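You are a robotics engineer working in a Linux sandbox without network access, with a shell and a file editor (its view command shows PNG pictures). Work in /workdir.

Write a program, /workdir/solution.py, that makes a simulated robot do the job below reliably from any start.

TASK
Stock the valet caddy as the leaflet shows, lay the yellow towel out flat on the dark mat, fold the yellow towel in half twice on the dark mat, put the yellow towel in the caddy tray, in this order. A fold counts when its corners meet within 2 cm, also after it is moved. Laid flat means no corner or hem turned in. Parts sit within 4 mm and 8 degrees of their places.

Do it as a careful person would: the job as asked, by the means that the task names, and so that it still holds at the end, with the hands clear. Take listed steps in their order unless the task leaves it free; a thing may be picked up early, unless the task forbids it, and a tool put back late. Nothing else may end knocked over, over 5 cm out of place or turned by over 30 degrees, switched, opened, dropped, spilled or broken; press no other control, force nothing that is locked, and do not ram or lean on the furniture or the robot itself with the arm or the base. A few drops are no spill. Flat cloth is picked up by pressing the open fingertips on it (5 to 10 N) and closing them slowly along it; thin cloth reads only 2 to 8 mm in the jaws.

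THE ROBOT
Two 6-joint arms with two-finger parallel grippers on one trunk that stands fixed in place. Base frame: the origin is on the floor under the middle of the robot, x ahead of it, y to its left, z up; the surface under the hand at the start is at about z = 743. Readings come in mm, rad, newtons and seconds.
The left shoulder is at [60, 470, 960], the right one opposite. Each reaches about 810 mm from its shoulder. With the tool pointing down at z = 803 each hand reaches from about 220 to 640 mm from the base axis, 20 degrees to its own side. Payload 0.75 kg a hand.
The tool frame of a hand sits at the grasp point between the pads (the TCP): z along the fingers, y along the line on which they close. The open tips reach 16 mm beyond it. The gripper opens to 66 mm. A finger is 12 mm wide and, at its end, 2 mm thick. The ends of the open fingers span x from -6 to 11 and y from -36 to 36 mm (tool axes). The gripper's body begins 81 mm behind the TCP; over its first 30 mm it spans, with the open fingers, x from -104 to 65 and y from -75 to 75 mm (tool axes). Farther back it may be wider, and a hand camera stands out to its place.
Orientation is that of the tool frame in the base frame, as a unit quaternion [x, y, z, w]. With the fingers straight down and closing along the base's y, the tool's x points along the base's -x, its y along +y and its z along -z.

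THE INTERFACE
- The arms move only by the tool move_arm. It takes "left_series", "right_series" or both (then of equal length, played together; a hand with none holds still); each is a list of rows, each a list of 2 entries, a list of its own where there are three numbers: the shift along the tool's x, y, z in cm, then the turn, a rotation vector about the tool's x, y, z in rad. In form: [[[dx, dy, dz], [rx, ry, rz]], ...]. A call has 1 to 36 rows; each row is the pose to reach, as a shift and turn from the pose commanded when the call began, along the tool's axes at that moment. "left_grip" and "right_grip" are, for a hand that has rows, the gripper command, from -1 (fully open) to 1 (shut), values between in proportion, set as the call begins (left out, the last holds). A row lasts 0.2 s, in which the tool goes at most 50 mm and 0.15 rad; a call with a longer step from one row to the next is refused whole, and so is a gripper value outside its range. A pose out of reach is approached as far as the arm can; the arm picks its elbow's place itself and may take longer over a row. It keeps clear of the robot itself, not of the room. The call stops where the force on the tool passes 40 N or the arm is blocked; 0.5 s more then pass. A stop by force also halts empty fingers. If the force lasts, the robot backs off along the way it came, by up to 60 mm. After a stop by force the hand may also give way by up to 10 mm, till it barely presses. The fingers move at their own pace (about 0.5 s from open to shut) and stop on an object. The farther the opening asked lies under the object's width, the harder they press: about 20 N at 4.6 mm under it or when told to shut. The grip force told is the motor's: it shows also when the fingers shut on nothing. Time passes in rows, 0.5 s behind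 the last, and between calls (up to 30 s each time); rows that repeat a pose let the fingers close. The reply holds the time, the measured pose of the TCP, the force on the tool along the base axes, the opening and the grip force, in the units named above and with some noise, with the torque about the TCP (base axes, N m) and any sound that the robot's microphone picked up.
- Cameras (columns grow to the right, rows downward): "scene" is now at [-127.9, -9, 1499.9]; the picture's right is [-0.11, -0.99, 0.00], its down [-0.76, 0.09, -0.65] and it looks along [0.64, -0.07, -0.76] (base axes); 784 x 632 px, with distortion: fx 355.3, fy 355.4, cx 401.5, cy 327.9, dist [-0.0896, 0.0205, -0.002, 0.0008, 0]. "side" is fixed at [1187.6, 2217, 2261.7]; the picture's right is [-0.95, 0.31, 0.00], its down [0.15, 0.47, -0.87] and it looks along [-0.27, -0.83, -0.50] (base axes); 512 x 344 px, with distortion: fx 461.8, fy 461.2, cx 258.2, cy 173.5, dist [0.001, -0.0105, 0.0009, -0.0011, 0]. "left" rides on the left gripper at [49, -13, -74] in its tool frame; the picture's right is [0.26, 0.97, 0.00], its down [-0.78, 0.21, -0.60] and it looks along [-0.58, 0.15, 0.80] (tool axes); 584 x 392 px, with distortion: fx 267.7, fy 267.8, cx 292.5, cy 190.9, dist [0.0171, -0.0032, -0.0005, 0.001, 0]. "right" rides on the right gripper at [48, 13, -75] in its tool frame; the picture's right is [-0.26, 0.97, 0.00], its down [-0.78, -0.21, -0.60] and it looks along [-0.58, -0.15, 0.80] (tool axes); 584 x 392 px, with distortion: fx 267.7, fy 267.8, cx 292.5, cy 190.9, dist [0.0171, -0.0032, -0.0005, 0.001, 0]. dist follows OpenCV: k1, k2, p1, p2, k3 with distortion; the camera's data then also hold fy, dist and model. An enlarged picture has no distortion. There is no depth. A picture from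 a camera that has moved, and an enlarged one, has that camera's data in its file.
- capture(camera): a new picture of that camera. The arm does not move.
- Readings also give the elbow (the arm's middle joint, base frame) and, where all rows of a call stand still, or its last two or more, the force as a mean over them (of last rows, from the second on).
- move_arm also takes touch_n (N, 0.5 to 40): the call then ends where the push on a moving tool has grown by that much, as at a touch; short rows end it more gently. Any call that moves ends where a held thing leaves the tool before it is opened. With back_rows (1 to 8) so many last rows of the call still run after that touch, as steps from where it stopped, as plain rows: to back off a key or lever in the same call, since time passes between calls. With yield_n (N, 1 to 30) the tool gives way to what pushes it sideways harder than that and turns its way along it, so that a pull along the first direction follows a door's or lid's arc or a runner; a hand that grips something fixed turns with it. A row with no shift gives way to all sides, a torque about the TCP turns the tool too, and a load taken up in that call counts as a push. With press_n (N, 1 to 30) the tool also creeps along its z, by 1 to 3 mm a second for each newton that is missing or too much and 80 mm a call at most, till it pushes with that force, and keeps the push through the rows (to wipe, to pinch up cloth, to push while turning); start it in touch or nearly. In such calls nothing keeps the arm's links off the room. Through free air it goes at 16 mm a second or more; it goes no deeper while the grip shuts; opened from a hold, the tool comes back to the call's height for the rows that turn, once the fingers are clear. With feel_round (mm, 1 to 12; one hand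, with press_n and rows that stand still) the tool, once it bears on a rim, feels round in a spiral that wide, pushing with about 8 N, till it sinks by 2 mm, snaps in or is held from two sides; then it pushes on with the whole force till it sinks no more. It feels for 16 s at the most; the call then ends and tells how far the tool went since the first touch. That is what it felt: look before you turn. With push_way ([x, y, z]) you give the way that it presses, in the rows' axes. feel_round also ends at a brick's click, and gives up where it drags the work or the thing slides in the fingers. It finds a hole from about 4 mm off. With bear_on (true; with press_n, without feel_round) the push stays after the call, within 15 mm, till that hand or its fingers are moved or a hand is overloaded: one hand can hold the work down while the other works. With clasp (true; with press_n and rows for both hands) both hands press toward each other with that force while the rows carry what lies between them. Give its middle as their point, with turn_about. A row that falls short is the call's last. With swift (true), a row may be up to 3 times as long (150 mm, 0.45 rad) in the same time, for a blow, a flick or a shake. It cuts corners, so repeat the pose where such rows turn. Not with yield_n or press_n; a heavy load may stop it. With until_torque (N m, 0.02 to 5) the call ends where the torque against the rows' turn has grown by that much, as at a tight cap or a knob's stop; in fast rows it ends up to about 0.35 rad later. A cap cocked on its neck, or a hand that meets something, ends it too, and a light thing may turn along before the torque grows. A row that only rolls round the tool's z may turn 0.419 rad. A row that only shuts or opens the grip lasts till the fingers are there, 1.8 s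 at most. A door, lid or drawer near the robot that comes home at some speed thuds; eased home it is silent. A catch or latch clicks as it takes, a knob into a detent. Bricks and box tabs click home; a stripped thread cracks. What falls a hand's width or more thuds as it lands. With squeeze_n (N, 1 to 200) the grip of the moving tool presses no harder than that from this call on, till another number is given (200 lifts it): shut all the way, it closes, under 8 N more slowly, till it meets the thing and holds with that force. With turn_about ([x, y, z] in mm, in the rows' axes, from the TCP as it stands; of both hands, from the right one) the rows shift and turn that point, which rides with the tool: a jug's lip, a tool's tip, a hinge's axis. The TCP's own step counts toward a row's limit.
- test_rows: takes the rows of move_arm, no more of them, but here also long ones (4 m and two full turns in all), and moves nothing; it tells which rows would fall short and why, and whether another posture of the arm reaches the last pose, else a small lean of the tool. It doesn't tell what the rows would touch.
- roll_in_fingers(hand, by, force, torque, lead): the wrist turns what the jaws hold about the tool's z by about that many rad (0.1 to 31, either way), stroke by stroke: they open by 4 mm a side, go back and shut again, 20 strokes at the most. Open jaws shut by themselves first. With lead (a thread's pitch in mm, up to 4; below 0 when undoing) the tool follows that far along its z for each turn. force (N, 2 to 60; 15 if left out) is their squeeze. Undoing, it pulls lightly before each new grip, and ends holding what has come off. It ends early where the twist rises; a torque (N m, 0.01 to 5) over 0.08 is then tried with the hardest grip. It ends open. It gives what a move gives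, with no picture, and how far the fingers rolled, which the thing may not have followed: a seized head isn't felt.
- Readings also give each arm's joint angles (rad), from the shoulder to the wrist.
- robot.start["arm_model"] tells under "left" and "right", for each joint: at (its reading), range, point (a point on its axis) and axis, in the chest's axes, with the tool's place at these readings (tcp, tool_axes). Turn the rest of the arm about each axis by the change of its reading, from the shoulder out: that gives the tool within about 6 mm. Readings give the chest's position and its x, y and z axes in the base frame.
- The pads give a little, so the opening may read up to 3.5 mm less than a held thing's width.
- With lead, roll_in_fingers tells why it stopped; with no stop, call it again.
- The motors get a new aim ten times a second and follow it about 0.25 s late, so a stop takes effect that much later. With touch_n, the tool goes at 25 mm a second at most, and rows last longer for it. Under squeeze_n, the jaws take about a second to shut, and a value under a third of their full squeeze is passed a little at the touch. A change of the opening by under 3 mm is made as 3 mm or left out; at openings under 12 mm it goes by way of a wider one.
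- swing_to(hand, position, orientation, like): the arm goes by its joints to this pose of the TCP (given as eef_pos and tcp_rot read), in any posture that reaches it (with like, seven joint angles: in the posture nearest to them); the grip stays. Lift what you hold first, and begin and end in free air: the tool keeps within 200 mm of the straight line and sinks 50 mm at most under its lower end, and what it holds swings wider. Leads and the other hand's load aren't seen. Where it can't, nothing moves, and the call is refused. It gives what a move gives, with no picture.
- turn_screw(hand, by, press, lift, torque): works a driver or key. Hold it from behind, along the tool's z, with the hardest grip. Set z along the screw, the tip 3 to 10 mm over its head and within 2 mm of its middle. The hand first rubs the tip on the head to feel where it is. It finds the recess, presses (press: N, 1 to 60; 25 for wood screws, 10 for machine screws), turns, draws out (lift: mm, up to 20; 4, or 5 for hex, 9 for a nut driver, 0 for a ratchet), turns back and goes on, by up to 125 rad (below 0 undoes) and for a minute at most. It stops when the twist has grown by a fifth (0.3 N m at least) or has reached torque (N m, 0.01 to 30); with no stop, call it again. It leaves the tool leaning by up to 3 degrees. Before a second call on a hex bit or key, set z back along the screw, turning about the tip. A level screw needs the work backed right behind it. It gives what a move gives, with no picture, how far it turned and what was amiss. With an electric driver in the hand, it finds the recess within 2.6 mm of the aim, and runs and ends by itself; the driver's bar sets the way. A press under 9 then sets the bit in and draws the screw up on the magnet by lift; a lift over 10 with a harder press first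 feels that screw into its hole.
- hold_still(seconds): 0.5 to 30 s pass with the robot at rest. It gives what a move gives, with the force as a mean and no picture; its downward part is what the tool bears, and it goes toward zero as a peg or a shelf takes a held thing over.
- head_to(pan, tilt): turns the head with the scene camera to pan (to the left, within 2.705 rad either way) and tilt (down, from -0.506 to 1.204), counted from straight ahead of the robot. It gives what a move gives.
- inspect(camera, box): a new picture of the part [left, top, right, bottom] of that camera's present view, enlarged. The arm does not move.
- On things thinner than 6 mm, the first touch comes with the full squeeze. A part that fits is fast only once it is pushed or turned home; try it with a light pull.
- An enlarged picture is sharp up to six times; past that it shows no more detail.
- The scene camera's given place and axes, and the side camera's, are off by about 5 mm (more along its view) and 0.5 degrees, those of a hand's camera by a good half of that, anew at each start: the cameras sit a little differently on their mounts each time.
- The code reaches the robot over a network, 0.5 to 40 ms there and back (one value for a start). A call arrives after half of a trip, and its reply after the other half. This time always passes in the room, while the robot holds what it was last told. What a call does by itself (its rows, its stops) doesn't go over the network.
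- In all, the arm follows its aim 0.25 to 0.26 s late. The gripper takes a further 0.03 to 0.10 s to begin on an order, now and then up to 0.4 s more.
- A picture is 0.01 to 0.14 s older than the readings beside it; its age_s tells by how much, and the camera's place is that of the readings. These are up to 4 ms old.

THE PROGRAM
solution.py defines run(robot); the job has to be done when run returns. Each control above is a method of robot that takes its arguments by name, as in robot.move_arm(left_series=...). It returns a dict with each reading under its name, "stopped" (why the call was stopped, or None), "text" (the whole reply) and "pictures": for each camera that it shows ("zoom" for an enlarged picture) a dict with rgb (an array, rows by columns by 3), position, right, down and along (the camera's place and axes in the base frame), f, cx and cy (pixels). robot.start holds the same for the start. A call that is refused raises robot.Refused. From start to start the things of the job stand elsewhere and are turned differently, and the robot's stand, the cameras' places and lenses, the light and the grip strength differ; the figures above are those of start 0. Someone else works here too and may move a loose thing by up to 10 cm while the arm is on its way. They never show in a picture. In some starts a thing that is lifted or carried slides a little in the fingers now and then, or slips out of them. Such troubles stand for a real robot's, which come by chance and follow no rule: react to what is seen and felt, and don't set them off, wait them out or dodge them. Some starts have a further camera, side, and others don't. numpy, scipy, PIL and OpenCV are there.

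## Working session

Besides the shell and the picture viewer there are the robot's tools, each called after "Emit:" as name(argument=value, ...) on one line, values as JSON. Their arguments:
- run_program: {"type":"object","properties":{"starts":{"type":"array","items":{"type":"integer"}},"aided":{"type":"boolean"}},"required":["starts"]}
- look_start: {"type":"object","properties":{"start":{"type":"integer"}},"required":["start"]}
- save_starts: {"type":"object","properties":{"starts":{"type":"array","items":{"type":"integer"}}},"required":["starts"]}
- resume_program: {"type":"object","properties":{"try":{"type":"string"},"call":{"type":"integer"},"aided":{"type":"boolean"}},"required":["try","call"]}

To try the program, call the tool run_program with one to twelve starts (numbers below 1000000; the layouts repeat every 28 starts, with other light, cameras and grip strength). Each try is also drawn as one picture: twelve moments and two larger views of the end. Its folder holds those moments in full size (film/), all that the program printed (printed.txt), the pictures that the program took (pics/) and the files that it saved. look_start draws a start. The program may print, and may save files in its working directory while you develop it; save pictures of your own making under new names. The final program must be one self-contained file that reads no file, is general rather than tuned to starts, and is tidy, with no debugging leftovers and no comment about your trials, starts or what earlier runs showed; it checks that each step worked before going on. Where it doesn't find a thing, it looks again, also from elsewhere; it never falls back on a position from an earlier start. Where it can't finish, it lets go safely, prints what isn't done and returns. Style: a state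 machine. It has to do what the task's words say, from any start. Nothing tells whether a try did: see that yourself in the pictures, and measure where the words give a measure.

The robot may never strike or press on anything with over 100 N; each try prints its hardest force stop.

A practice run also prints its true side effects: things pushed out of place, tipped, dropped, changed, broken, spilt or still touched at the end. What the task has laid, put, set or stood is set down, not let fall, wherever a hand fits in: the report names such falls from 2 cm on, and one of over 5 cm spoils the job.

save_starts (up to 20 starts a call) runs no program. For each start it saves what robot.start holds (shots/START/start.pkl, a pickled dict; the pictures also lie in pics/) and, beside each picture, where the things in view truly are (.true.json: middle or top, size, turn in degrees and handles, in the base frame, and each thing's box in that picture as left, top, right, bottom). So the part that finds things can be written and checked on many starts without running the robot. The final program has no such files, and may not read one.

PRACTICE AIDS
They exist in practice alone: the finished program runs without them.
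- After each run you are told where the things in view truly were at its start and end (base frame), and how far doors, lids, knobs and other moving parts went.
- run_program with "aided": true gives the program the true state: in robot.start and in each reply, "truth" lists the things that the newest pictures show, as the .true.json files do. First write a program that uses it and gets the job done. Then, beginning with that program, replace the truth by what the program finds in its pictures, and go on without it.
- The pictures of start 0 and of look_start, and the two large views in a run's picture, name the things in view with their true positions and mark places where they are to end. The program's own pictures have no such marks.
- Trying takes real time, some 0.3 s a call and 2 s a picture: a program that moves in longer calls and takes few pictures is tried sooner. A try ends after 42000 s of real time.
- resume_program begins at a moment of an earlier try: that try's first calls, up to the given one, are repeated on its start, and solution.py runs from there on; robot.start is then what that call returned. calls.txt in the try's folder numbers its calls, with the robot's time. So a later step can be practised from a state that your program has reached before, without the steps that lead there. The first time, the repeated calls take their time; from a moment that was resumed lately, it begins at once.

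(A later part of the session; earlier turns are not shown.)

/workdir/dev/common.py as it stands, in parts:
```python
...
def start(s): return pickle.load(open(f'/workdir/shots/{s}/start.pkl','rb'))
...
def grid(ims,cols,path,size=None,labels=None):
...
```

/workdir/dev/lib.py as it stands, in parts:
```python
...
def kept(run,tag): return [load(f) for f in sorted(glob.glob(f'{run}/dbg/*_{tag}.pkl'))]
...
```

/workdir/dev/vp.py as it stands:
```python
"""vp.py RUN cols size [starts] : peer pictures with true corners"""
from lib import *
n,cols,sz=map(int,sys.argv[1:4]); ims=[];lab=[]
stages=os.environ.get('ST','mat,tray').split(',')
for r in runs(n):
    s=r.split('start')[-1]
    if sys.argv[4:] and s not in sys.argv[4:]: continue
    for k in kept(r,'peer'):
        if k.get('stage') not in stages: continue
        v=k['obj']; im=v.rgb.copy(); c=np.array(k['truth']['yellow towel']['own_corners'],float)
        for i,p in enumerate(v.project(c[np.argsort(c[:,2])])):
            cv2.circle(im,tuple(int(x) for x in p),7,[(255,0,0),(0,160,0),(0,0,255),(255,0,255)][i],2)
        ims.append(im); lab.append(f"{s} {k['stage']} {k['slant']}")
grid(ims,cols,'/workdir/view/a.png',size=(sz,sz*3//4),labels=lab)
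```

Emit:
run_program(starts=[283,285,287,288,291,292,294,298,299,300,302,303], aided=true)

```text
start 283: the program ran to its end; ended at 2010 s after 1195 calls; force stops 0; side effects: none; picture: runs/113_start283/film.png
truly, at the start (base frame, mm): valet caddy middle [388.0, -419.0, 760.0], turned -96.0 degrees; glass cleaner bottle middle [223.0, 265.0, 800.0], turned 141.0 degrees; wax bottle middle [310.0, 257.0, 800.0], turned -130.0 degrees; wheel cleaner bottle middle [218.0, 481.0, 800.0], turned -55.0 degrees; touch-up paint stick middle [288.0, 331.0, 782.0], turned -143.0 degrees; lacquer stick middle [192.0, 346.0, 782.0], turned 170.0 degrees; door seal stick middle [320.0, 520.0, 782.0], turned -83.0 degrees; lock oil stick middle [383.0, 431.0, 782.0], turned 105.0 degrees; yellow towel middle [491.0, 307.0, 760.0], its own corners [[504.0, 342.0, 741.0], [582.0, 278.0, 774.0], [580.0, 320.0, 769.0], [343.0, 269.0, 742.0]], 28% lying open; dark mat top [385.0, -10.0, 743.0], turned -90.0 degrees; caddy tray top [329.0, -413.0, 744.0], turned -96.0 degrees
truly, at the end (base frame, mm): valet caddy middle [388.0, -419.0, 760.0], turned -96.0 degrees; glass cleaner bottle middle [521.0, -363.0, 808.0], turned 39.0 degrees; wax bottle middle [515.0, -430.0, 808.0], turned 148.0 degrees; wheel cleaner bottle middle [507.0, -499.0, 808.0], turned -130.0 degrees; touch-up paint stick middle [464.0, -349.0, 790.0], turned 116.0 degrees; lacquer stick middle [458.0, -401.0, 790.0], turned 67.0 degrees; door seal stick middle [454.0, -452.0, 790.0], turned 135.0 degrees; lock oil stick middle [448.0, -502.0, 790.0], turned -19.0 degrees; yellow towel middle [457.0, -19.0, 747.0], its own corners [[323.0, -191.0, 747.0], [569.0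, -149.0, 746.0], [573.0, 126.0, 771.0], [312.0, 114.0, 760.0]], 84% lying open; dark mat top [385.0, -10.0, 743.0], turned -90.0 degrees; caddy tray top [329.0, -413.0, 744.0], turned -96.0 degrees

start 285: the program ran to its end; ended at 1218 s after 720 calls; force stops 0; side effects: valet towel is still touched; picture: runs/113_start285/film.png
truly, at the start (base frame, mm): valet caddy middle [531.0, -583.0, 760.0], turned -31.0 degrees; glass cleaner bottle middle [467.0, 308.0, 800.0], turned -119.0 degrees; wax bottle middle [324.0, 342.0, 800.0], turned -11.0 degrees; wheel cleaner bottle middle [360.0, 181.0, 800.0], turned 109.0 degrees; touch-up paint stick middle [394.0, 265.0, 782.0], turned -8.0 degrees; lacquer stick middle [330.0, 115.0, 782.0], turned 87.0 degrees; door seal stick middle [343.0, 266.0, 782.0], turned 169.0 degrees; lock oil stick middle [389.0, 118.0, 782.0], turned 159.0 degrees; yellow towel middle [602.0, 248.0, 759.0], its own corners [[578.0, 275.0, 741.0], [691.0, 199.0, 759.0], [647.0, 211.0, 779.0], [491.0, 319.0, 748.0]], 28% lying open; dark mat top [485.0, -160.0, 743.0], turned -90.0 degrees; caddy tray top [501.0, -634.0, 744.0], turned -31.0 degrees
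truly, at the end (base frame, mm): valet caddy middle [531.0, -583.0, 760.0], turned -31.0 degrees; glass cleaner bottle middle [537.0, -438.0, 808.0], turned 134.0 degrees; wax bottle middle [595.0, -472.0, 808.0], turned -109.0 degrees; wheel cleaner bottle middle [653.0, -508.0, 808.0], turned 174.0 degrees; touch-up paint stick middle [501.0, -485.0, 790.0], turned -85.0 degrees; lacquer stick middle [544.0, -511.0, 790.0], turned 50.0 degrees; door seal stick middle [588.0, -537.0, 790.0], turned 89.0 degrees; lock oil stick middle [632.0, -563.0, 790.0], turned 146.0 degrees; yellow towel middle [441.0, -44.0, 746.0], its own corners [[280.0, 13.0, 763.0], [591.0, 35.0, 754.0], [600.0, 27.0, 749.0], [291.0, 21.0, 749.0]], 49% lying open; dark mat top [485.0, -160.0, 743.0], turned -90.0 degrees; caddy tray top [501.0, -634.0, 744.0], turned -31.0 degrees

start 287: the program ran to its end; ended at 1832 s after 1039 calls; force stops 1, the hardest at 40 N; side effects: none; picture: runs/113_start287/film.png
truly, at the start (base frame, mm): valet caddy middle [491.0, -479.0, 760.0], turned -83.0 degrees; glass cleaner bottle middle [484.0, 398.0, 800.0], turned 154.0 degrees; wax bottle middle [370.0, 147.0, 800.0], turned -99.0 degrees; wheel cleaner bottle middle [388.0, 262.0, 800.0], turned -90.0 degrees; touch-up paint stick middle [312.0, 276.0, 782.0], turned -94.0 degrees; lacquer stick middle [289.0, 210.0, 782.0], turned -128.0 degrees; door seal stick middle [415.0, 381.0, 782.0], turned 9.0 degrees; lock oil stick middle [308.0, 348.0, 782.0], turned 55.0 degrees; yellow towel middle [589.0, 223.0, 756.0], its own corners [[570.0, 248.0, 741.0], [676.0, 176.0, 758.0], [661.0, 144.0, 747.0], [441.0, 284.0, 741.0]], 34% lying open; dark mat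 top [485.0, -110.0, 743.0], turned -90.0 degrees; caddy tray top [432.0, -486.0, 744.0], turned -83.0 degrees
truly, at the end (base frame, mm): valet caddy middle [491.0, -479.0, 760.0], turned -83.0 degrees; glass cleaner bottle middle [608.0, -396.0, 808.0], turned -12.0 degrees; wax bottle middle [616.0, -463.0, 808.0], turned -176.0 degrees; wheel cleaner bottle middle [624.0, -531.0, 808.0], turned -113.0 degrees; touch-up paint stick middle [549.0, -395.0, 790.0], turned 152.0 degrees; lacquer stick middle [556.0, -445.0, 790.0], turned -172.0 degrees; door seal stick middle [561.0, -497.0, 790.0], turned -127.0 degrees; lock oil stick middle [567.0, -547.0, 790.0], turned -44.0 degrees; yellow towel middle [430.0, -88.0, 746.0], its own corners [[320.0, 70.0, 760.0], [331.0, -224.0, 746.0], [553.0, -245.0, 744.0], [591.0, 56.0, 755.0]], 87% lying open; dark mat top [485.0, -110.0, 743.0], turned -90.0 degrees; caddy tray top [432.0, -486.0, 744.0], turned -83.0 degrees

start 288: the program ran to its end; ended at 2297 s after 1303 calls; force stops 0; side effects: none; picture: runs/113_start288/film.png
truly, at the start (base frame, mm): valet caddy middle [418.0, -484.0, 760.0], turned 16.0 degrees; glass cleaner bottle middle [352.0, 355.0, 800.0], turned -101.0 degrees; wax bottle middle [267.0, 320.0, 800.0], turned 60.0 degrees; wheel cleaner bottle middle [342.0, 247.0, 800.0], turned -127.0 degrees; touch-up paint stick middle [411.0, 451.0, 782.0], turned -54.0 degrees; lacquer stick middle [260.0, 202.0, 782.0], turned -94.0 degrees; door seal stick middle [275.0, 434.0, 782.0], turned -127.0 degrees; lock oil stick middle [251.0, 258.0, 782.0], turned -72.0 degrees; yellow towel middle [545.0, 288.0, 758.0], its own corners [[516.0, 324.0,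 747.0], [651.0, 238.0, 764.0], [570.0, 306.0, 780.0], [425.0, 338.0, 741.0]], 27% lying open; dark mat top [435.0, -60.0, 743.0], turned -90.0 degrees; caddy tray top [434.0, -541.0, 744.0], turned 16.0 degrees
truly, at the end (base frame, mm): valet caddy middle [418.0, -484.0, 760.0], turned 16.0 degrees; glass cleaner bottle middle [317.0, -381.0, 808.0], turned 175.0 degrees; wax bottle middle [382.0, -361.0, 808.0], turned 64.0 degrees; wheel cleaner bottle middle [447.0, -343.0, 808.0], turned -121.0 degrees; touch-up paint stick middle [326.0, -440.0, 790.0], turned -119.0 degrees; lacquer stick middle [374.0, -426.0, 790.0], turned -47.0 degrees; door seal stick middle [424.0, -412.0, 790.0], turned 37.0 degrees; lock oil stick middle [472.0, -398.0, 790.0], turned -20.0 degrees; yellow towel middle [454.0, 8.0, 745.0], its own corners [[302.0, 167.0, 743.0], [298.0, -148.0, 744.0], [599.0, -144.0, 760.0], [614.0, 156.0, 752.0]], 95% lying open; dark mat top [435.0, -60.0, 743.0], turned -90.0 degrees; caddy tray top [435.0, -541.0, 744.0], turned 16.0 degrees

start 291: the program ran to its end; ended at 2438 s after 1392 calls; force stops 0; side effects: none; picture: runs/113_start291/film.png
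truly, at the start (base frame, mm): valet caddy middle [420.0, -424.0, 760.0], turned 2.0 degrees; glass cleaner bottle middle [310.0, 481.0, 800.0], turned 83.0 degrees; wax bottle middle [337.0, 301.0, 800.0], turned -98.0 degrees; wheel cleaner bottle middle [327.0, 362.0, 800.0], turned -5.0 degrees; touch-up paint stick middle [391.0, 547.0, 782.0], turned -110.0 degrees; lacquer stick middle [249.0, 292.0, 782.0], turned 141.0 degrees; door seal stick middle [284.0, 423.0, 782.0], turned -159.0 degrees; lock oil stick middle [241.0, 368.0, 782.0], turned 156.0 degrees; yellow towel middle [559.0, 409.0, 760.0], its own corners [[542.0, 449.0, 748.0], [644.0, 395.0, 741.0], [564.0, 388.0, 791.0], [449.0, 488.0, 741.0]], 27% lying open; dark mat top [435.0, 40.0, 743.0], turned -90.0 degrees; caddy tray top [422.0, -483.0, 744.0], turned 2.0 degrees
truly, at the end (base frame, mm): valet caddy middle [420.0, -424.0, 760.0], turned 2.0 degrees; glass cleaner bottle middle [347.0, -299.0, 808.0], turned -51.0 degrees; wax bottle middle [414.0, -297.0, 808.0], turned 94.0 degrees; wheel cleaner bottle middle [484.0, -294.0, 808.0], turned 34.0 degrees; touch-up paint stick middle [341.0, -358.0, 790.0], turned 158.0 degrees; lacquer stick middle [391.0, -356.0, 790.0], turned -180.0 degrees; door seal stick middle [442.0, -355.0, 790.0], turned -1.0 degrees; lock oil stick middle [494.0, -353.0, 790.0], turned -143.0 degrees; yellow towel middle [444.0, -479.0, 751.0], its own corners [[521.0, -543.0, 757.0], [503.0, -548.0, 758.0], [526.0, -549.0, 769.0], [521.0, -547.0, 760.0]], 25% lying open; dark mat top [435.0, 40.0, 743.0], turned -90.0 degrees; caddy tray top [422.0, -483.0, 744.0], turned 2.0 degrees; valet leaflet middle [743.0, -206.0, 873.0], turned -106.0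 degrees

start 292: the program ran to its end; ended at 2152 s after 1235 calls; force stops 0; side effects: none; picture: runs/113_start292/film.png
truly, at the start (base frame, mm): valet caddy middle [402.0, -473.0, 760.0], turned -39.0 degrees; glass cleaner bottle middle [254.0, 250.0, 800.0], turned -56.0 degrees; wax bottle middle [371.0, 210.0, 800.0], turned -97.0 degrees; wheel cleaner bottle middle [263.0, 426.0, 800.0], turned 154.0 degrees; touch-up paint stick middle [235.0, 361.0, 782.0], turned 161.0 degrees; lacquer stick middle [261.0, 180.0, 782.0], turned 65.0 degrees; door seal stick middle [488.0, 434.0, 782.0], turned -55.0 degrees; lock oil stick middle [323.0, 308.0, 782.0], turned 12.0 degrees; yellow towel middle [526.0, 283.0, 758.0], its own corners [[506.0, 312.0, 742.0], [609.0, 226.0, 760.0], [596.0, 243.0, 778.0], [374.0, 334.0, 741.0]], 30% lying open; dark mat top [435.0, -60.0, 743.0], turned -90.0 degrees; caddy tray top [365.0, -519.0, 744.0], turned -39.0 degrees
truly, at the end (base frame, mm): valet caddy middle [402.0, -473.0, 760.0], turned -39.0 degrees; glass cleaner bottle middle [428.0, -331.0, 808.0], turned -106.0 degrees; wax bottle middle [482.0, -374.0, 808.0], turned -178.0 degrees; wheel cleaner bottle middle [535.0, -415.0, 808.0], turned -157.0 degrees; touch-up paint stick middle [385.0, -372.0, 790.0], turned 136.0 degrees; lacquer stick middle [425.0, -403.0, 790.0], turned 57.0 degrees; door seal stick middle [465.0, -435.0, 790.0], turned -128.0 degrees; lock oil stick middle [505.0, -468.0, 790.0], turned -31.0 degrees; yellow towel middle [431.0, 2.0, 746.0], its own corners [[278.0, 162.0, 741.0], [572.0, 139.0, 756.0], [576.0, -151.0, 756.0], [278.0, -152.0, 744.0]], 93% lying open; dark mat top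 [435.0, -60.0, 743.0], turned -90.0 degrees; caddy tray top [365.0, -519.0, 744.0], turned -39.0 degrees; valet leaflet middle [771.0, -256.0, 873.0], turned -99.0 degrees

start 294: the program ran to its end; ended at 2452 s after 1392 calls; force stops 0; side effects: none; picture: runs/113_start294/film.png
truly, at the start (base frame, mm): valet caddy middle [414.0, -460.0, 760.0], turned -73.0 degrees; glass cleaner bottle middle [428.0, 404.0, 800.0], turned -103.0 degrees; wax bottle middle [344.0, 228.0, 800.0], turned 115.0 degrees; wheel cleaner bottle middle [250.0, 239.0, 800.0], turned -167.0 degrees; touch-up paint stick middle [261.0, 337.0, 782.0], turned 158.0 degrees; lacquer stick middle [334.0, 360.0, 782.0], turned -31.0 degrees; door seal stick middle [306.0, 414.0, 782.0], turned -161.0 degrees; lock oil stick middle [285.0, 473.0, 782.0], turned 140.0 degrees; yellow towel middle [582.0, 275.0, 757.0], its own corners [[589.0, 294.0, 741.0], [655.0, 225.0, 747.0], [639.0, 211.0, 776.0], [449.0, 342.0, 742.0]], 29% lying open; dark mat top [435.0, -60.0, 743.0], turned -90.0 degrees; caddy tray top [357.0, -477.0, 744.0], turned -73.0 degrees
truly, at the end (base frame, mm): valet caddy middle [414.0, -460.0, 760.0], turned -73.0 degrees; glass cleaner bottle middle [515.0, -357.0, 808.0], turned 95.0 degrees; wax bottle middle [535.0, -422.0, 808.0], turned 139.0 degrees; wheel cleaner bottle middle [556.0, -488.0, 808.0], turned -133.0 degrees; touch-up paint stick middle [456.0, -367.0, 790.0], turned 74.0 degrees; lacquer stick middle [471.0, -415.0, 790.0], turned -69.0 degrees; door seal stick middle [486.0, -464.0, 790.0], turned 162.0 degrees; lock oil stick middle [502.0, -512.0, 790.0], turned 73.0 degrees; yellow towel middle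 [426.0, -41.0, 748.0], its own corners [[267.0, 34.0, 751.0], [281.0, 32.0, 752.0], [579.0, 19.0, 748.0], [580.0, 18.0, 762.0]], 48% lying open; dark mat top [435.0, -60.0, 743.0], turned -90.0 degrees; caddy tray top [357.0, -477.0, 744.0], turned -73.0 degrees

start 298: the program ran to its end; ended at 2275 s after 1302 calls; force stops 0; side effects: valet towel is still touched; picture: runs/113_start298/film.png
truly, at the start (base frame, mm): valet caddy middle [405.0, -509.0, 760.0], turned 16.0 degrees; glass cleaner bottle middle [340.0, 298.0, 800.0], turned -119.0 degrees; wax bottle middle [273.0, 396.0, 800.0], turned -74.0 degrees; wheel cleaner bottle middle [346.0, 190.0, 800.0], turned -106.0 degrees; touch-up paint stick middle [239.0, 298.0, 782.0], turned -157.0 degrees; lacquer stick middle [259.0, 143.0, 782.0], turned -65.0 degrees; door seal stick middle [369.0, 368.0, 782.0], turned 120.0 degrees; lock oil stick middle [288.0, 214.0, 782.0], turned -89.0 degrees; yellow towel middle [553.0, 281.0, 758.0], its own corners [[529.0, 307.0, 741.0], [634.0, 250.0, 741.0], [574.0, 187.0, 772.0], [420.0, 381.0, 741.0]], 37% lying open; dark mat top [435.0, -110.0, 743.0], turned -90.0 degrees; caddy tray top [421.0, -566.0, 744.0], turned 16.0 degrees
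truly, at the end (base frame, mm): valet caddy middle [405.0, -509.0, 760.0], turned 16.0 degrees; glass cleaner bottle middle [303.0, -406.0, 808.0], turned -171.0 degrees; wax bottle middle [368.0, -387.0, 808.0], turned -153.0 degrees; wheel cleaner bottle middle [434.0, -369.0, 808.0], turned 23.0 degrees; touch-up paint stick middle [311.0, -465.0, 790.0], turned -134.0 degrees; lacquer stick middle [360.0, -450.0, 790.0], turned -18.0 degrees; door seal stick middle [410.0, -437.0, 790.0], turned -66.0 degrees; lock oil stick middle [458.0, -422.0, 790.0], turned -65.0 degrees; yellow towel middle [431.0, -32.0, 748.0], its own corners [[583.0, 45.0, 744.0], [285.0, 35.0, 745.0], [293.0, 36.0, 744.0], [574.0, 15.0, 749.0]], 49% lying open; dark mat top [435.0, -110.0, 743.0], turned -90.0 degrees; caddy tray top [421.0, -566.0, 744.0], turned 16.0 degrees

start 299: the program ran to its end; ended at 2240 s after 1267 calls; force stops 0; side effects: none; picture: runs/113_start299/film.png
truly, at the start (base frame, mm): valet caddy middle [394.0, -407.0, 760.0], turned 88.0 degrees; glass cleaner bottle middle [368.0, 267.0, 800.0], turned -125.0 degrees; wax bottle middle [517.0, 468.0, 800.0], turned -104.0 degrees; wheel cleaner bottle middle [398.0, 511.0, 800.0], turned -166.0 degrees; touch-up paint stick middle [316.0, 440.0, 782.0], turned 60.0 degrees; lacquer stick middle [269.0, 238.0, 782.0], turned -70.0 degrees; door seal stick middle [329.0, 363.0, 782.0], turned -35.0 degrees; lock oil stick middle [248.0, 300.0, 782.0], turned -169.0 degrees; yellow towel middle [554.0, 319.0, 761.0], its own corners [[557.0, 332.0, 741.0], [646.0, 289.0, 757.0], [552.0, 248.0, 761.0], [417.0, 368.0, 741.0]], 29% lying open; dark mat top [435.0, -10.0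, 743.0], turned -90.0 degrees; caddy tray top [453.0, -408.0, 744.0], turned 88.0 degrees
truly, at the end (base frame, mm): valet caddy middle [394.0, -407.0, 760.0], turned 88.0 degrees; glass cleaner bottle middle [265.0, -472.0, 808.0], turned -163.0 degrees; wax bottle middle [267.0, -404.0, 808.0], turned 149.0 degrees; wheel cleaner bottle middle [268.0, -335.0, 808.0], turned -2.0 degrees; touch-up paint stick middle [323.0, -481.0, 790.0], turned 71.0 degrees; lacquer stick middle [326.0, -431.0, 790.0], turned -149.0 degrees; door seal stick middle [327.0, -379.0, 790.0], turned -126.0 degrees; lock oil stick middle [328.0, -328.0, 790.0], turned -47.0 degrees; yellow towel middle [433.0, 8.0, 746.0], its own corners [[278.0, 167.0, 744.0], [282.0, -149.0, 744.0], [575.0, -144.0, 755.0], [572.0, 161.0, 755.0]], 93% lying open; dark mat top [435.0, -10.0, 743.0], turned -90.0 degrees; caddy tray top [453.0, -408.0, 744.0], turned 88.0 degrees; valet leaflet middle [805.0, -171.0, 873.0], turned -91.0 degrees

start 300: the program ran to its end; ended at 2339 s after 1334 calls; force stops 0; side effects: none; picture: runs/113_start300/film.png
truly, at the start (base frame, mm): valet caddy middle [442.0, -457.0, 760.0], turned -96.0 degrees; glass cleaner bottle middle [334.0, 312.0, 800.0], turned -152.0 degrees; wax bottle middle [422.0, 144.0, 800.0], turned -100.0 degrees; wheel cleaner bottle middle [424.0, 393.0, 800.0], turned -161.0 degrees; touch-up paint stick middle [341.0, 148.0, 782.0], turned 133.0 degrees; lacquer stick middle [357.0, 252.0, 782.0], turned 65.0 degrees; door seal stick middle [359.0, 421.0, 782.0], turned -88.0 degrees; lock oil stick middle [314.0, 201.0, 782.0], turned -76.0 degrees; yellow towel middle [632.0, 224.0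, 761.0], its own corners [[600.0, 220.0, 742.0], [721.0, 210.0, 750.0], [721.0, 235.0, 778.0], [493.0, 199.0, 741.0]], 24% lying open; dark mat top [485.0, -110.0, 743.0], turned -90.0 degrees; caddy tray top [383.0, -451.0, 744.0], turned -96.0 degrees; valet leaflet middle [798.0, -309.0, 873.0], turned -107.0 degrees
truly, at the end (base frame, mm): valet caddy middle [442.0, -457.0, 760.0], turned -96.0 degrees; glass cleaner bottle middle [575.0, -401.0, 808.0], turned 48.0 degrees; wax bottle middle [568.0, -470.0, 808.0], turned 180.0 degrees; wheel cleaner bottle middle [562.0, -538.0, 808.0], turned 142.0 degrees; touch-up paint stick middle [517.0, -388.0, 790.0], turned 55.0 degrees; lacquer stick middle [514.0, -438.0, 790.0], turned 6.0 degrees; door seal stick middle [508.0, -489.0, 790.0], turned 120.0 degrees; lock oil stick middle [503.0, -540.0, 790.0], turned 163.0 degrees; yellow towel middle [436.0, -80.0, 745.0], its own corners [[586.0, -237.0, 744.0], [278.0, -222.0, 758.0], [283.0, 73.0, 744.0], [592.0, 69.0, 753.0]], 96% lying open; dark mat top [485.0, -110.0, 743.0], turned -90.0 degrees; caddy tray top [383.0, -451.0, 744.0], turned -96.0 degrees; valet leaflet middle [798.0, -309.0, 873.0], turned -107.0 degrees

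start 302: the program ran to its end; ended at 2266 s after 1285 calls; force stops 0; side effects: none; picture: runs/113_start302/film.png
truly, at the start (base frame, mm): valet caddy middle [368.0, -381.0, 760.0], turned 96.0 degrees; glass cleaner bottle middle [381.0, 509.0, 800.0], turned -90.0 degrees; wax bottle middle [316.0, 302.0, 800.0], turned -78.0 degrees; wheel cleaner bottle middle [267.0, 369.0, 800.0], turned -158.0 degrees; touch-up paint stick middle [245.0, 478.0, 782.0], turned 22.0 degrees; lacquer stick middle [320.0, 549.0, 782.0], turned 67.0 degrees; door seal stick middle [235.0, 297.0, 782.0], turned -115.0 degrees; lock oil stick middle [242.0, 551.0, 782.0], turned 16.0 degrees; yellow towel middle [487.0, 389.0, 760.0], its own corners [[457.0, 408.0, 742.0], [575.0, 330.0, 754.0], [560.0, 341.0, 775.0], [354.0, 404.0, 742.0]], 23% lying open; dark mat top [385.0, 40.0, 743.0], turned -90.0 degrees; caddy tray top [427.0, -375.0, 744.0], turned 96.0 degrees
truly, at the end (base frame, mm): valet caddy middle [368.0, -381.0, 760.0], turned 96.0 degrees; glass cleaner bottle middle [248.0, -462.0, 808.0], turned -161.0 degrees; wax bottle middle [240.0, -394.0, 808.0], turned -179.0 degrees; wheel cleaner bottle middle [234.0, -328.0, 808.0], turned 87.0 degrees; touch-up paint stick middle [307.0, -465.0, 790.0], turned 88.0 degrees; lacquer stick middle [303.0, -413.0, 790.0], turned -73.0 degrees; door seal stick middle [297.0, -363.0, 790.0], turned 20.0 degrees; lock oil stick middle [292.0, -313.0, 790.0], turned 139.0 degrees; yellow towel middle [420.0, -1.0, 746.0], its own corners [[263.0, -157.0, 744.0], [274.0, 161.0, 744.0], [583.0, 140.0, 752.0], [579.0, -154.0, 753.0]], 94% lying open; dark mat top [385.0, 40.0, 743.0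], turned -90.0 degrees; caddy tray top [427.0, -375.0, 744.0], turned 96.0 degrees; valet leaflet middle [733.0, -43.0, 873.0], turned -95.0 degrees

start 303: the program ran to its end; ended at 1775 s after 1004 calls; force stops 0; side effects: none; picture: runs/113_start303/film.png
truly, at the start (base frame, mm): valet caddy middle [476.0, -385.0, 760.0], turned 20.0 degrees; glass cleaner bottle middle [312.0, 446.0, 800.0], turned 72.0 degrees; wax bottle middle [300.0, 304.0, 800.0], turned -87.0 degrees; wheel cleaner bottle middle [366.0, 315.0, 800.0], turned 25.0 degrees; touch-up paint stick middle [352.0, 562.0, 782.0], turned 65.0 degrees; lacquer stick middle [244.0, 291.0, 782.0], turned -81.0 degrees; door seal stick middle [389.0, 486.0, 782.0], turned -138.0 degrees; lock oil stick middle [242.0, 400.0, 782.0], turned -172.0 degrees; yellow towel middle [582.0, 408.0, 759.0], its own corners [[592.0, 422.0, 741.0], [645.0, 310.0, 758.0], [603.0, 336.0, 783.0], [484.0, 537.0, 741.0]], 33% lying open; dark mat top [435.0, 40.0, 743.0], turned -90.0 degrees; caddy tray top [496.0, -441.0, 744.0], turned 20.0 degrees; valet leaflet middle [756.0, -184.0, 873.0], turned -92.0 degrees
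truly, at the end (base frame, mm): valet caddy middle [476.0, -385.0, 760.0], turned 20.0 degrees; glass cleaner bottle middle [370.0, -289.0, 808.0], turned -17.0 degrees; wax bottle middle [432.0, -267.0, 808.0], turned -179.0 degrees; wheel cleaner bottle middle [497.0, -242.0, 808.0], turned 94.0 degrees; touch-up paint stick middle [381.0, -347.0, 790.0], turned -14.0 degrees; lacquer stick middle [429.0, -329.0, 790.0], turned -15.0 degrees; door seal stick middle [476.0, -313.0, 790.0], turned -134.0 degrees; lock oil stick middle [525.0, -295.0, 790.0], turned -100.0 degrees; yellow towel middle [375.0, 29.0, 753.0], its own corners [[471.0, 128.0, 763.0], [314.0, 152.0, 744.0], [430.0, -83.0, 747.0], [404.0, -145.0, 747.0]], 42% lying open; dark mat top [435.0, 40.0, 743.0], turned -90.0 degrees; caddy tray top [496.0, -441.0, 744.0], turned 20.0 degrees
```

```bash
cd /workdir; python3 dev/sq.py 113; python3 dev/uv.py 113 | cut -c1-200
```

```text
283 D O 493:94 S 534:95 T 570:92 S 610:91 S 650:98 T 688:89 S 726:91 D !towel stands out D O 876:78 D O 972:90 S 1009:92 S 1047:96 T !the towel's edge 1079:96 S 1117:93 T 1158:97 S 1195:84 4592r
285 D O 452:90 S 490:96 T !the towel's edge 521:95 S 561:98 T !the towel's edge 587:97 S 628:94 T 666:98 F1 F2 !the towel's edge !hands would meet !hands would meet !hands would meet !hands would meet !hands would meet !hands would meet !hands would meet !hands would meet !hands would meet !hands would meet !hands would meet !hands would meet !hands would meet !hands would meet !hands would meet !hands would meet !hands would meet !hands would meet 2326r
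287 D O 449:98 F1 F2 !the towel's edge D O D O 710:78 D O 799:93 S 839:96 T !the towel's edge 858:94 S 898:97 T !the towel's edge 924:98 S !the towel's edge 957:97 S 997:98 T 1039:87 4029r
288 D O 459:93 S 499:94 S 537:93 S 577:96 T 618:98 S 658:97 T 698:98 F1 F2 ST C D D O D O 1076:92 S 1116:92 S 1156:95 T !the towel's edge 1179:95 S 1219:94 T 1263:92 S 1303:95 4970r
291 D O 448:91 S 486:92 S 524:99 T !the towel's edge 546:98 S 586:96 T !the towel's edge 619:94 S 659:98 T 704:96 D O 792:94 S 832:94 T 875:96 S 913:99 T !the towel's edge 945:99 F1 !is not even D O 1083:97 S 1121:94 T !the towel's edge 1157:95 S 1195:99 T !the towel's edge 1217:97 F1 F2 ST C 5061r
292 D O 446:100 F1 F2 !the towel's edge D !532. -31. 1188.] D !by a corner D O 652:84 S 692:96 T 730:100 F1 F2 ST C D D !catch the towel D O 1091:92 S 1131:93 S 1171:99 T !the towel's edge 1195:99 S 1235:93 4920r
294 D O 459:98 F1 F2 ST C D D !it was laid D O 778:87 S 814:87 S 854:96 T 895:97 S 933:94 S 973:96 T 1014:91 D O 1101:98 S 1141:94 T !the towel's edge 1163:94 S 1203:98 T !the towel's edge 1225:99 S 1263:92 S 1303:96 T 1346:97 F1 !is not even 5241r
298 D O 438:99 F1 F2 ST C D D !towel stands out D O 780:94 S 818:96 T 855:98 F1 F2 !to be seen D O 1024:96 S 1062:95 T 1107:92 S 1148:91 S 1188:98 T 1230:98 F1 F2 !the towel's edge !hands would meet !hands would meet !hands would meet !hands would meet !hands would meet !hands would meet !hands would meet !hands would meet !hands would meet !hands would meet !hands would meet !hands would meet !hands would meet !hands would meet !hands would meet !hands would meet !hands would meet !hands would meet !hands would meet 5085r
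299 D O 445:97 S 483:95 T 523:89 S 561:89 S 601:95 T 640:91 S 678:93 D O 769:94 S 807:94 T 848:96 S 887:92 S 927:95 T !the towel's edge 949:95 S 987:94 D O 1079:92 S 1119:91 S 1157:93 T !the towel's edge 1189:95 S 1229:92 S 1267:93 4986r
300 D O 450:95 S 490:94 T !the towel's edge 510:94 S 550:94 T !the towel's edge 576:94 S 616:94 T 652:98 F1 F2 !the towel's edge D !by a corner D O 850:92 S 890:93 T !the towel's edge 921:96 S 961:95 T !the towel's edge 981:96 S 1021:96 T 1056:98 S 1096:90 D O 1186:96 S 1226:93 T !the towel's edge 1258:94 S 1298:97 T 1334:96 4990r
302 D O 453:87 S !hands would meet 466:87 S !hands would meet 481:87 S 521:89 S 561:98 T 599:98 F1 F2 !the towel's edge D !towel stands out D O 825:86 S 865:92 S 905:98 T 946:98 S 988:95 T !the towel's edge 1008:96 S 1048:94 T !the towel's edge 1081:94 D O 1171:90 S 1211:91 T !the towel's edge 1245:94 S 1285:94 4917r
303 D !by a corner D !out of reach D O 529:88 S 568:90 S 604:95 T 639:98 F1 F2 ST C !in the tray D D !it was laid D !by a corner D !by a corner D O 4024r
285@666 turned 2-1(6,-6,5) 3-4(-1,9,15) !the fingers did not catch the towel's ed
287@449 turned 2-1(10,-9,1) 3-4(-10,8,7) !the fingers did not catch the towel's ed
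288@698 turned 2-1(-12,-6,18) 3-4(5,15,3) held 2-1(-12,-6,18) 3-4(1,13,3) 
   placed (8,9,-18) (2,-47,12) (-3,-35,12) 
   rough (-1,7,-9) (-5,16,-1) (-4,-15,1) 
   fold2 (-1,3,-7) (-7,19,-1) (0,-9,3) 
   held3 (-3,3,-6) (-5,19,-2) (1,-10,3) 
   in (9,3,-8) (-5,21,-2) (0,-6,2) 
   tray (8,2,-8) (-6,21,-3) (1,-6,2)
291@945 turned 2-1(20,10,7) 3-4(33,4,7) !the first fold is not even 
291@1217 turned 2-1(13,-6,6) 3-4(16,16,-5) held 2-1(13,-6,6) 3-4(-2,11,24) 
   placed (-13,5,0) (-17,-47,31) (-22,-39,7) 
   rough (-14,5,0) (2,7,12) (-25,-42,28) 
   fold2 (-15,2,0) (2,9,9) (-13,-11,19) 
   held3 (-18,2,0) (6,9,3) (-5,-9,16) 
   in (0,-4,-3) (5,2,9) (-18,0,-2) 
   tray (0,-4,-3) (5,2,9) (-18,0,-2)
292@446 turned 2-1(13,-7,3) 3-4(0,7,5) !the fingers did not catch the towel's ed 
292@730 turned 2-1(1,1,1) 3-4(2,1,8) held 2-1(1,1,2) 3-4(6,-6,6) 
   placed (-2,2,0) (-5,-12,17) (-9,-21,16) 
   rough (-1,1,-1) (-3,0,6) (-4,-8,9) 
   fold2 (-2,1,-1) (-3,7,3) (-3,3,7) 
   held3 (-2,1,-1) (-2,8,3) (-7,0,7) 
   in (8,-12,5) (-1,0,4) (-10,-5,7) 
   tray (8,-12,5) (-1,1,4) (-10,-5,7)
294@459 turned 2-1(14,10,9) 3-4(7,8,1) held 2-1(14,10,8) 3-4(11,-1,1) 
   placed (-11,4,0) (0,-27,21) (-11,-32,21) 
   rough (-11,4,0) (-4,0,10) (-5,-16,11) 
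   fold2 (-10,-2,0) (-2,3,5) (2,-12,7) 
   held3 (-9,-2,0) (0,3,4) (3,-13,7) 
   in (1,-8,-1) (0,0,2) (-13,-17,-6) 
   tray (1,-8,-1) (0,0,2) (-13,-16,-6) 
294@1346 turned 2-1(-1,1,14) 3-4(1,14,-1) !the first fold is not even
298@438 turned 2-1(5,0,4) 3-4(15,8,12) held 2-1(5,0,4) 3-4(18,-2,13) 
   placed (-4,-1,-4) (-11,-29,24) (-29,-26,11) 
   rough (-4,-1,-4) (-8,2,0) (-24,-14,8) 
   fold2 (-4,-2,-3) (-6,6,-1) (-22,-9,7) 
   held3 (-5,-2,-4) (-6,6,-1) (-23,-9,7) 
   in (9,-16,-2) (-3,4,-1) (-30,-8,7) 
   tray (10,-16,-2) (-3,4,-1) (-29,-8,7) 
298@855 turned 2-1(1,-10,6) 3-4(1,13,21) held 2-1(3,-12,6) 3-4(2,-1,23) !the towel's far end is not to be seen 
298@1230 turned 2-1(31,6,-5) 3-4(-2,10,3) !the fingers did not catch the towel's ed !letting go the hands would meet
300@652 turned 2-1(11,-2,1) 3-4(29,37,0) !the fingers did not catch the towel's ed
302@599 turned 2-1(1,1,10) 3-4(-8,-1,9) !the fingers did not catch the towel's ed
303@639 turned 2-1(3,-8,0) 3-4(-5,8,1) held 2-1(3,-8,0) 3-4(-2,-5,13) 
   placed (-2,8,2) (-5,-11,21) (0,-25,17) 
   rough (-2,8,2) (2,0,13) (3,-20,7) 
   fold2 (-4,6,2) (3,2,6) (13,-15,0) 
   held3 (-3,6,-1) (8,2,6) (14,-15,-1) 
   in (32,-9,3) (-26,96,6) (-26,64,7) 
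   tray (32,-8,2) (-25,96,6) (-27,65,6) !the towel does not lie folded in the tra
```

```bash
cd /workdir/dev; cat vs.py; python3 vs.py 113 6 250 420 283:492,533,569,609,649,687 299:444,482,522,560,600,639 291:447,485,523,545,585,618 300:449,489,509,549,575,651
```

```text
"""vs.py RUN cols size mm start:call,call ... : top views of the scans nearest after those calls"""
from vout import *
n,cols,sz,mm=map(int,sys.argv[1:5]); ims=[];lab=[]
for a in sys.argv[5:]:
    s,cs=a.split(':'); ks=kept(f'/workdir/runs/{n:03d}_start{s}','scan')
    for c in map(int,cs.split(',')):
        k=next(k for k in ks if k['n']>=c); im,o=draw(k['obj'],k['around'],k['truth'] if 'yellow towel' in k['truth'] else None,mm,marks=False); ims.append(im); lab.append(f"{s} n{k['n']}")
grid(ims,cols,'/workdir/view/a.png',size=(sz,sz),labels=lab)
```

View /workdir/view/a.png

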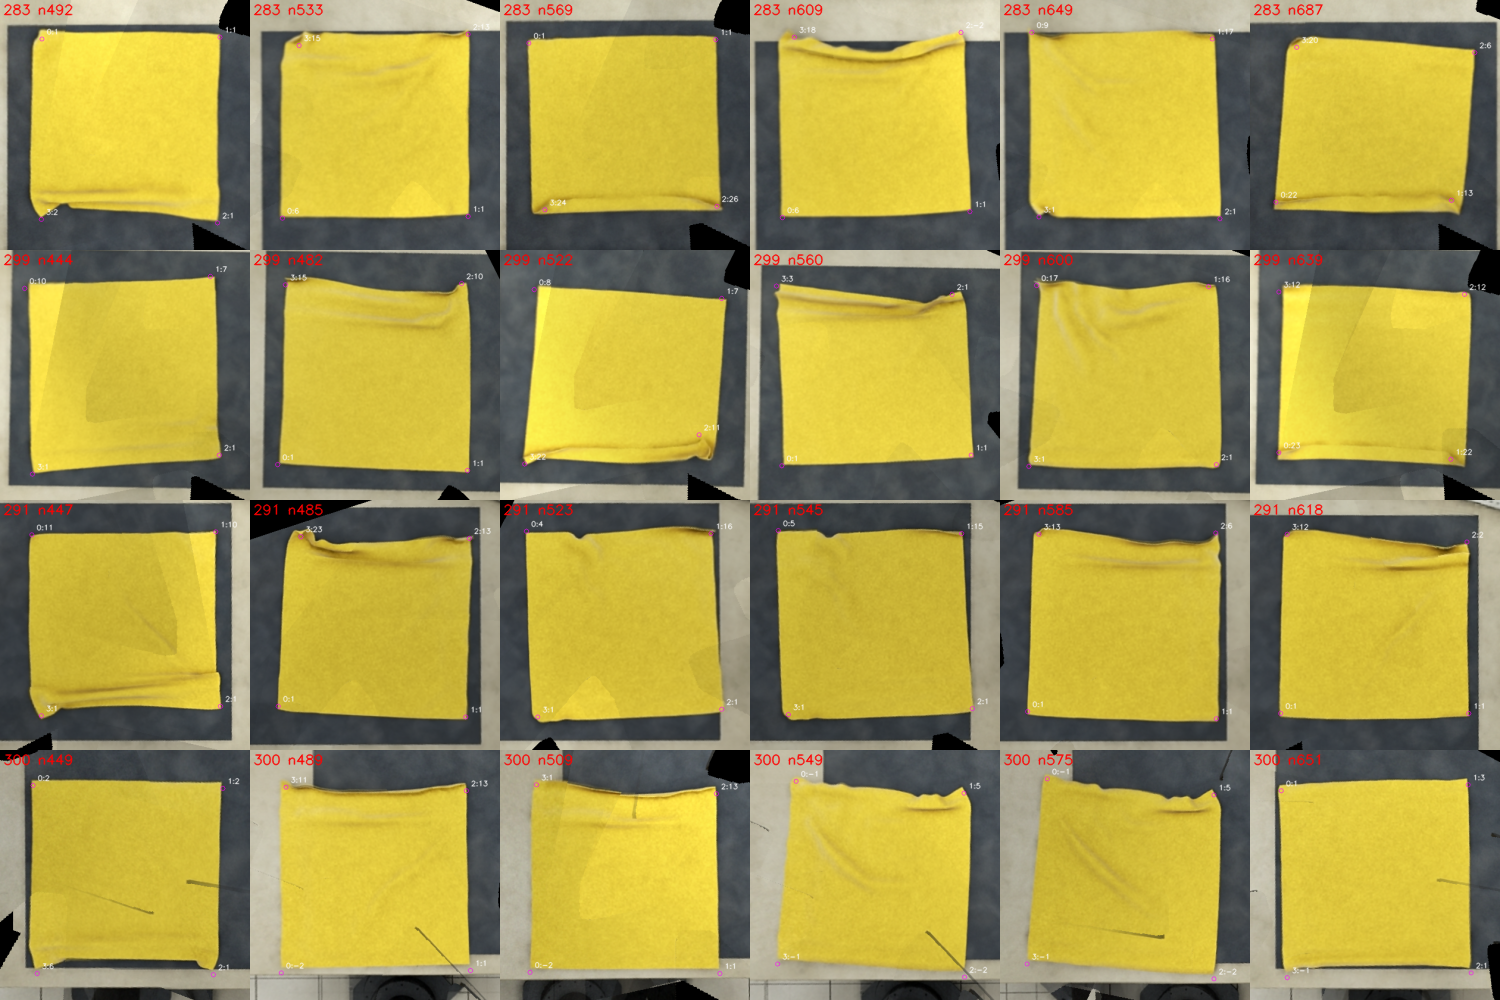

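```bash
cd /workdir/dev; ST=strip python3 vp.py 113 6 250
```

```text
(no output)
```

View /workdir/view/a.png

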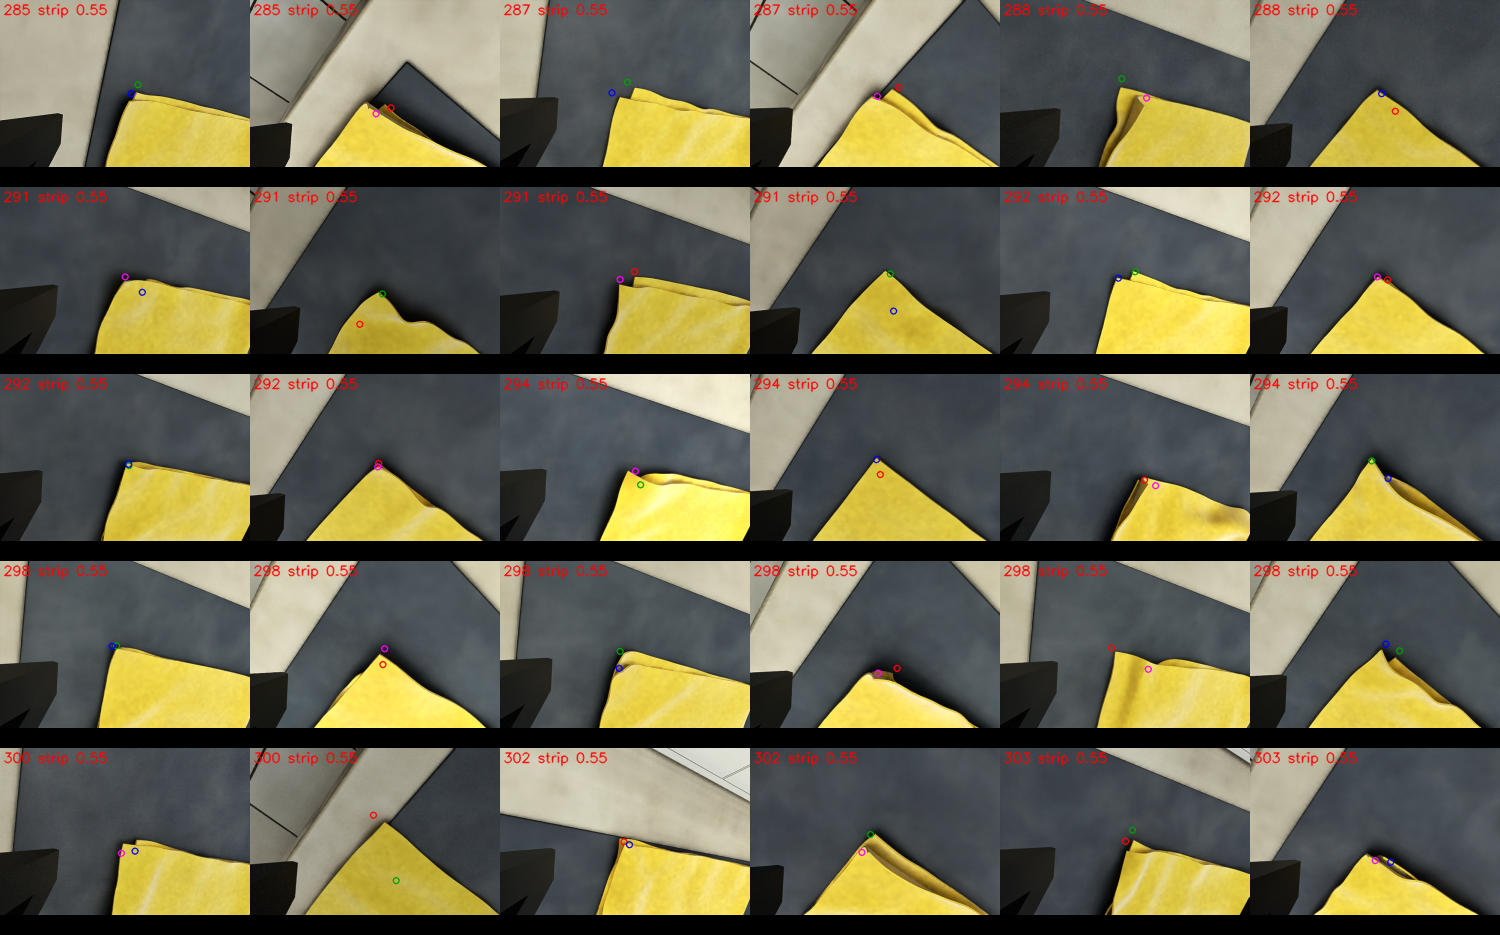

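```bash
cd /workdir; ls exp | tr '\n' ' '; echo; for s in 285 287 292 300 302; do grep -m1 -A40 "== FOLD_AGAIN" runs/113_start$s/log.txt | grep "VARIANT\|scooped \[\|TROUBLE\|pinched" | head -7 | cut -d' ' -f4- | cut -c1-70 | tr -s ' ' | tr '\n' ';'; echo; done; echo; grep -h "ERR held\|VARIANT grasp" runs/113_*/log.txt | cut -d' ' -f4- | tr '\n' ';' | sed 's/VARIANT/\nV/g'
```

```text
base.py c1.py c2.py cl.py cm.py e1.py e2.py e2b.py e3.py e4.py e5.py full.py p1.py res.py s1.py s2.py s3.py s4.py s5.py s6.py s7.py s8.py stock.py t1.py t2.py tw.py x.py x1.py x2.py x3.py x4.py x5.py x6.py x7.py x8.py x_105.py x_old.py 
VARIANT grasp 33.00 -36; pinched [294.2,-11.4,743.3] 30.20; scooped [311.6,-8.1] [-20.4,-3.3] 24.00;TROUBLE the fingers did not catch the towel's edge;TROUBLE the hands would meet;TROUBLE the hands would meet;TROUBLE the hands would meet;
VARIANT grasp 28.00 -22; pinched [293.3,8.8,745.4] 22.40; scooped [306.4,11.8] [4.77,1.58] 8.70; pinched [297.2,-111.8,750.4] 36.50; scooped [313.8,-109.2] [-16.9,0.2] 28.90;TROUBLE the fingers did not catch the towel's edge; pinched [305.9,-89.1,751.1] 8.70;
VARIANT grasp 28.00 -22; pinched [296.0,21.5,746.1] 8.00; scooped [299.4,21.7] [-0.08,2.63] 2.50; pinched [298.4,-106.7,748.5] 0.20; scooped [300.3,-103.3] [-1.43,-1.91] 0.00;TROUBLE the fingers did not catch the towel's edge; pinched [571.6,1.8,748.3] 2.50;
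VARIANT grasp 28.00 -36; pinched [303.2,-1.5,742.8] 20.10; scooped [317.0,0.2] [1.59,-1.61] 1.70; pinched [307.5,-5.9,742.4] 28.10; scooped [323.0,-1.9] [-18.9,-3.7] 22.80; pinched [307.5,-102.3,746.7] 27.10; scooped [326.4,-102.2] [-4.33,-3.38] 0.00;
VARIANT grasp 28.00 -36; pinched [298.5,3.5,747.0] 4.70; scooped [299.4,4.9] [2.23,0.67] 2.50; pinched [300.0,-102.6,750.0] 0.00; scooped [299.8,-103.3] [-0.3,2.18] 0.00;TROUBLE the fingers did not catch the towel's edge; pinched [565.1,67.1,746.9] 1.90;


V grasp 33.00 -36;
V grasp 28.00 -22;
V grasp 33.00 -36;ERR held [41.5,-33.4] [37.5,20.8] [2.60,1.60];
V grasp 33.00 -36;ERR held [36.7,-34.3] [39.2,23.7] [3.30,2.60];
V grasp 28.00 -22;
V grasp 28.00 -36;ERR held [30.7,-34.3] [34.6,22.2] [2.50,2.80];
V grasp 28.00 -22;ERR held [35.2,-19.9] [31.1,20.5] [2.60,2.10];
V grasp 28.00 -22;ERR held [30.3,-22.7] [30.5,22.7] [2.60,2.90];
V grasp 28.00 -36;ERR held [31.0,-38.9] [31.0,24.1] [2.60,2.30];
V grasp 33.00 -36;
V grasp 28.00 -36;
V grasp 28.00 -36;
V grasp 28.00 -36;ERR held [39.8,-34.5] [27.4,16.1] [1.80,1.90];
```

```bash
cd /workdir/dev; cat > vj.py <<'E'
"""vj.py RUN cols size STATE start[:nth] ... : jaws pictures of a state"""
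from lib import *
n,cols,sz=map(int,sys.argv[1:4]); st=sys.argv[4]; ims=[];lab=[]
for a in sys.argv[5:]:
    s,_,i=a.partition(':'); r=f'/workdir/runs/{n:03d}_start{s}'
    M=[(int(l[1:].split()[0]),l.split('== ')[1].strip()) for l in open(r+'/log.txt') if '] == ' in l]+[(1e9,'')]
    a0,a1=[(M[j][0],M[j+1][0]) for j in range(len(M)-1) if M[j][1]==st][int(i or 0)]
    for k in kept(r,'jaws'):
        if a0<=k['n']<=a1: ims.append(k['obj'].rgb); lab.append(f"{s} {k['n']}")
grid(ims,cols,'/workdir/view/a.png',size=(sz,sz),labels=lab)
E
python3 vj.py 113 6 220 FOLD_AGAIN 292:0 302 292:1 294 303 298:0
```

```text
(no output)
```

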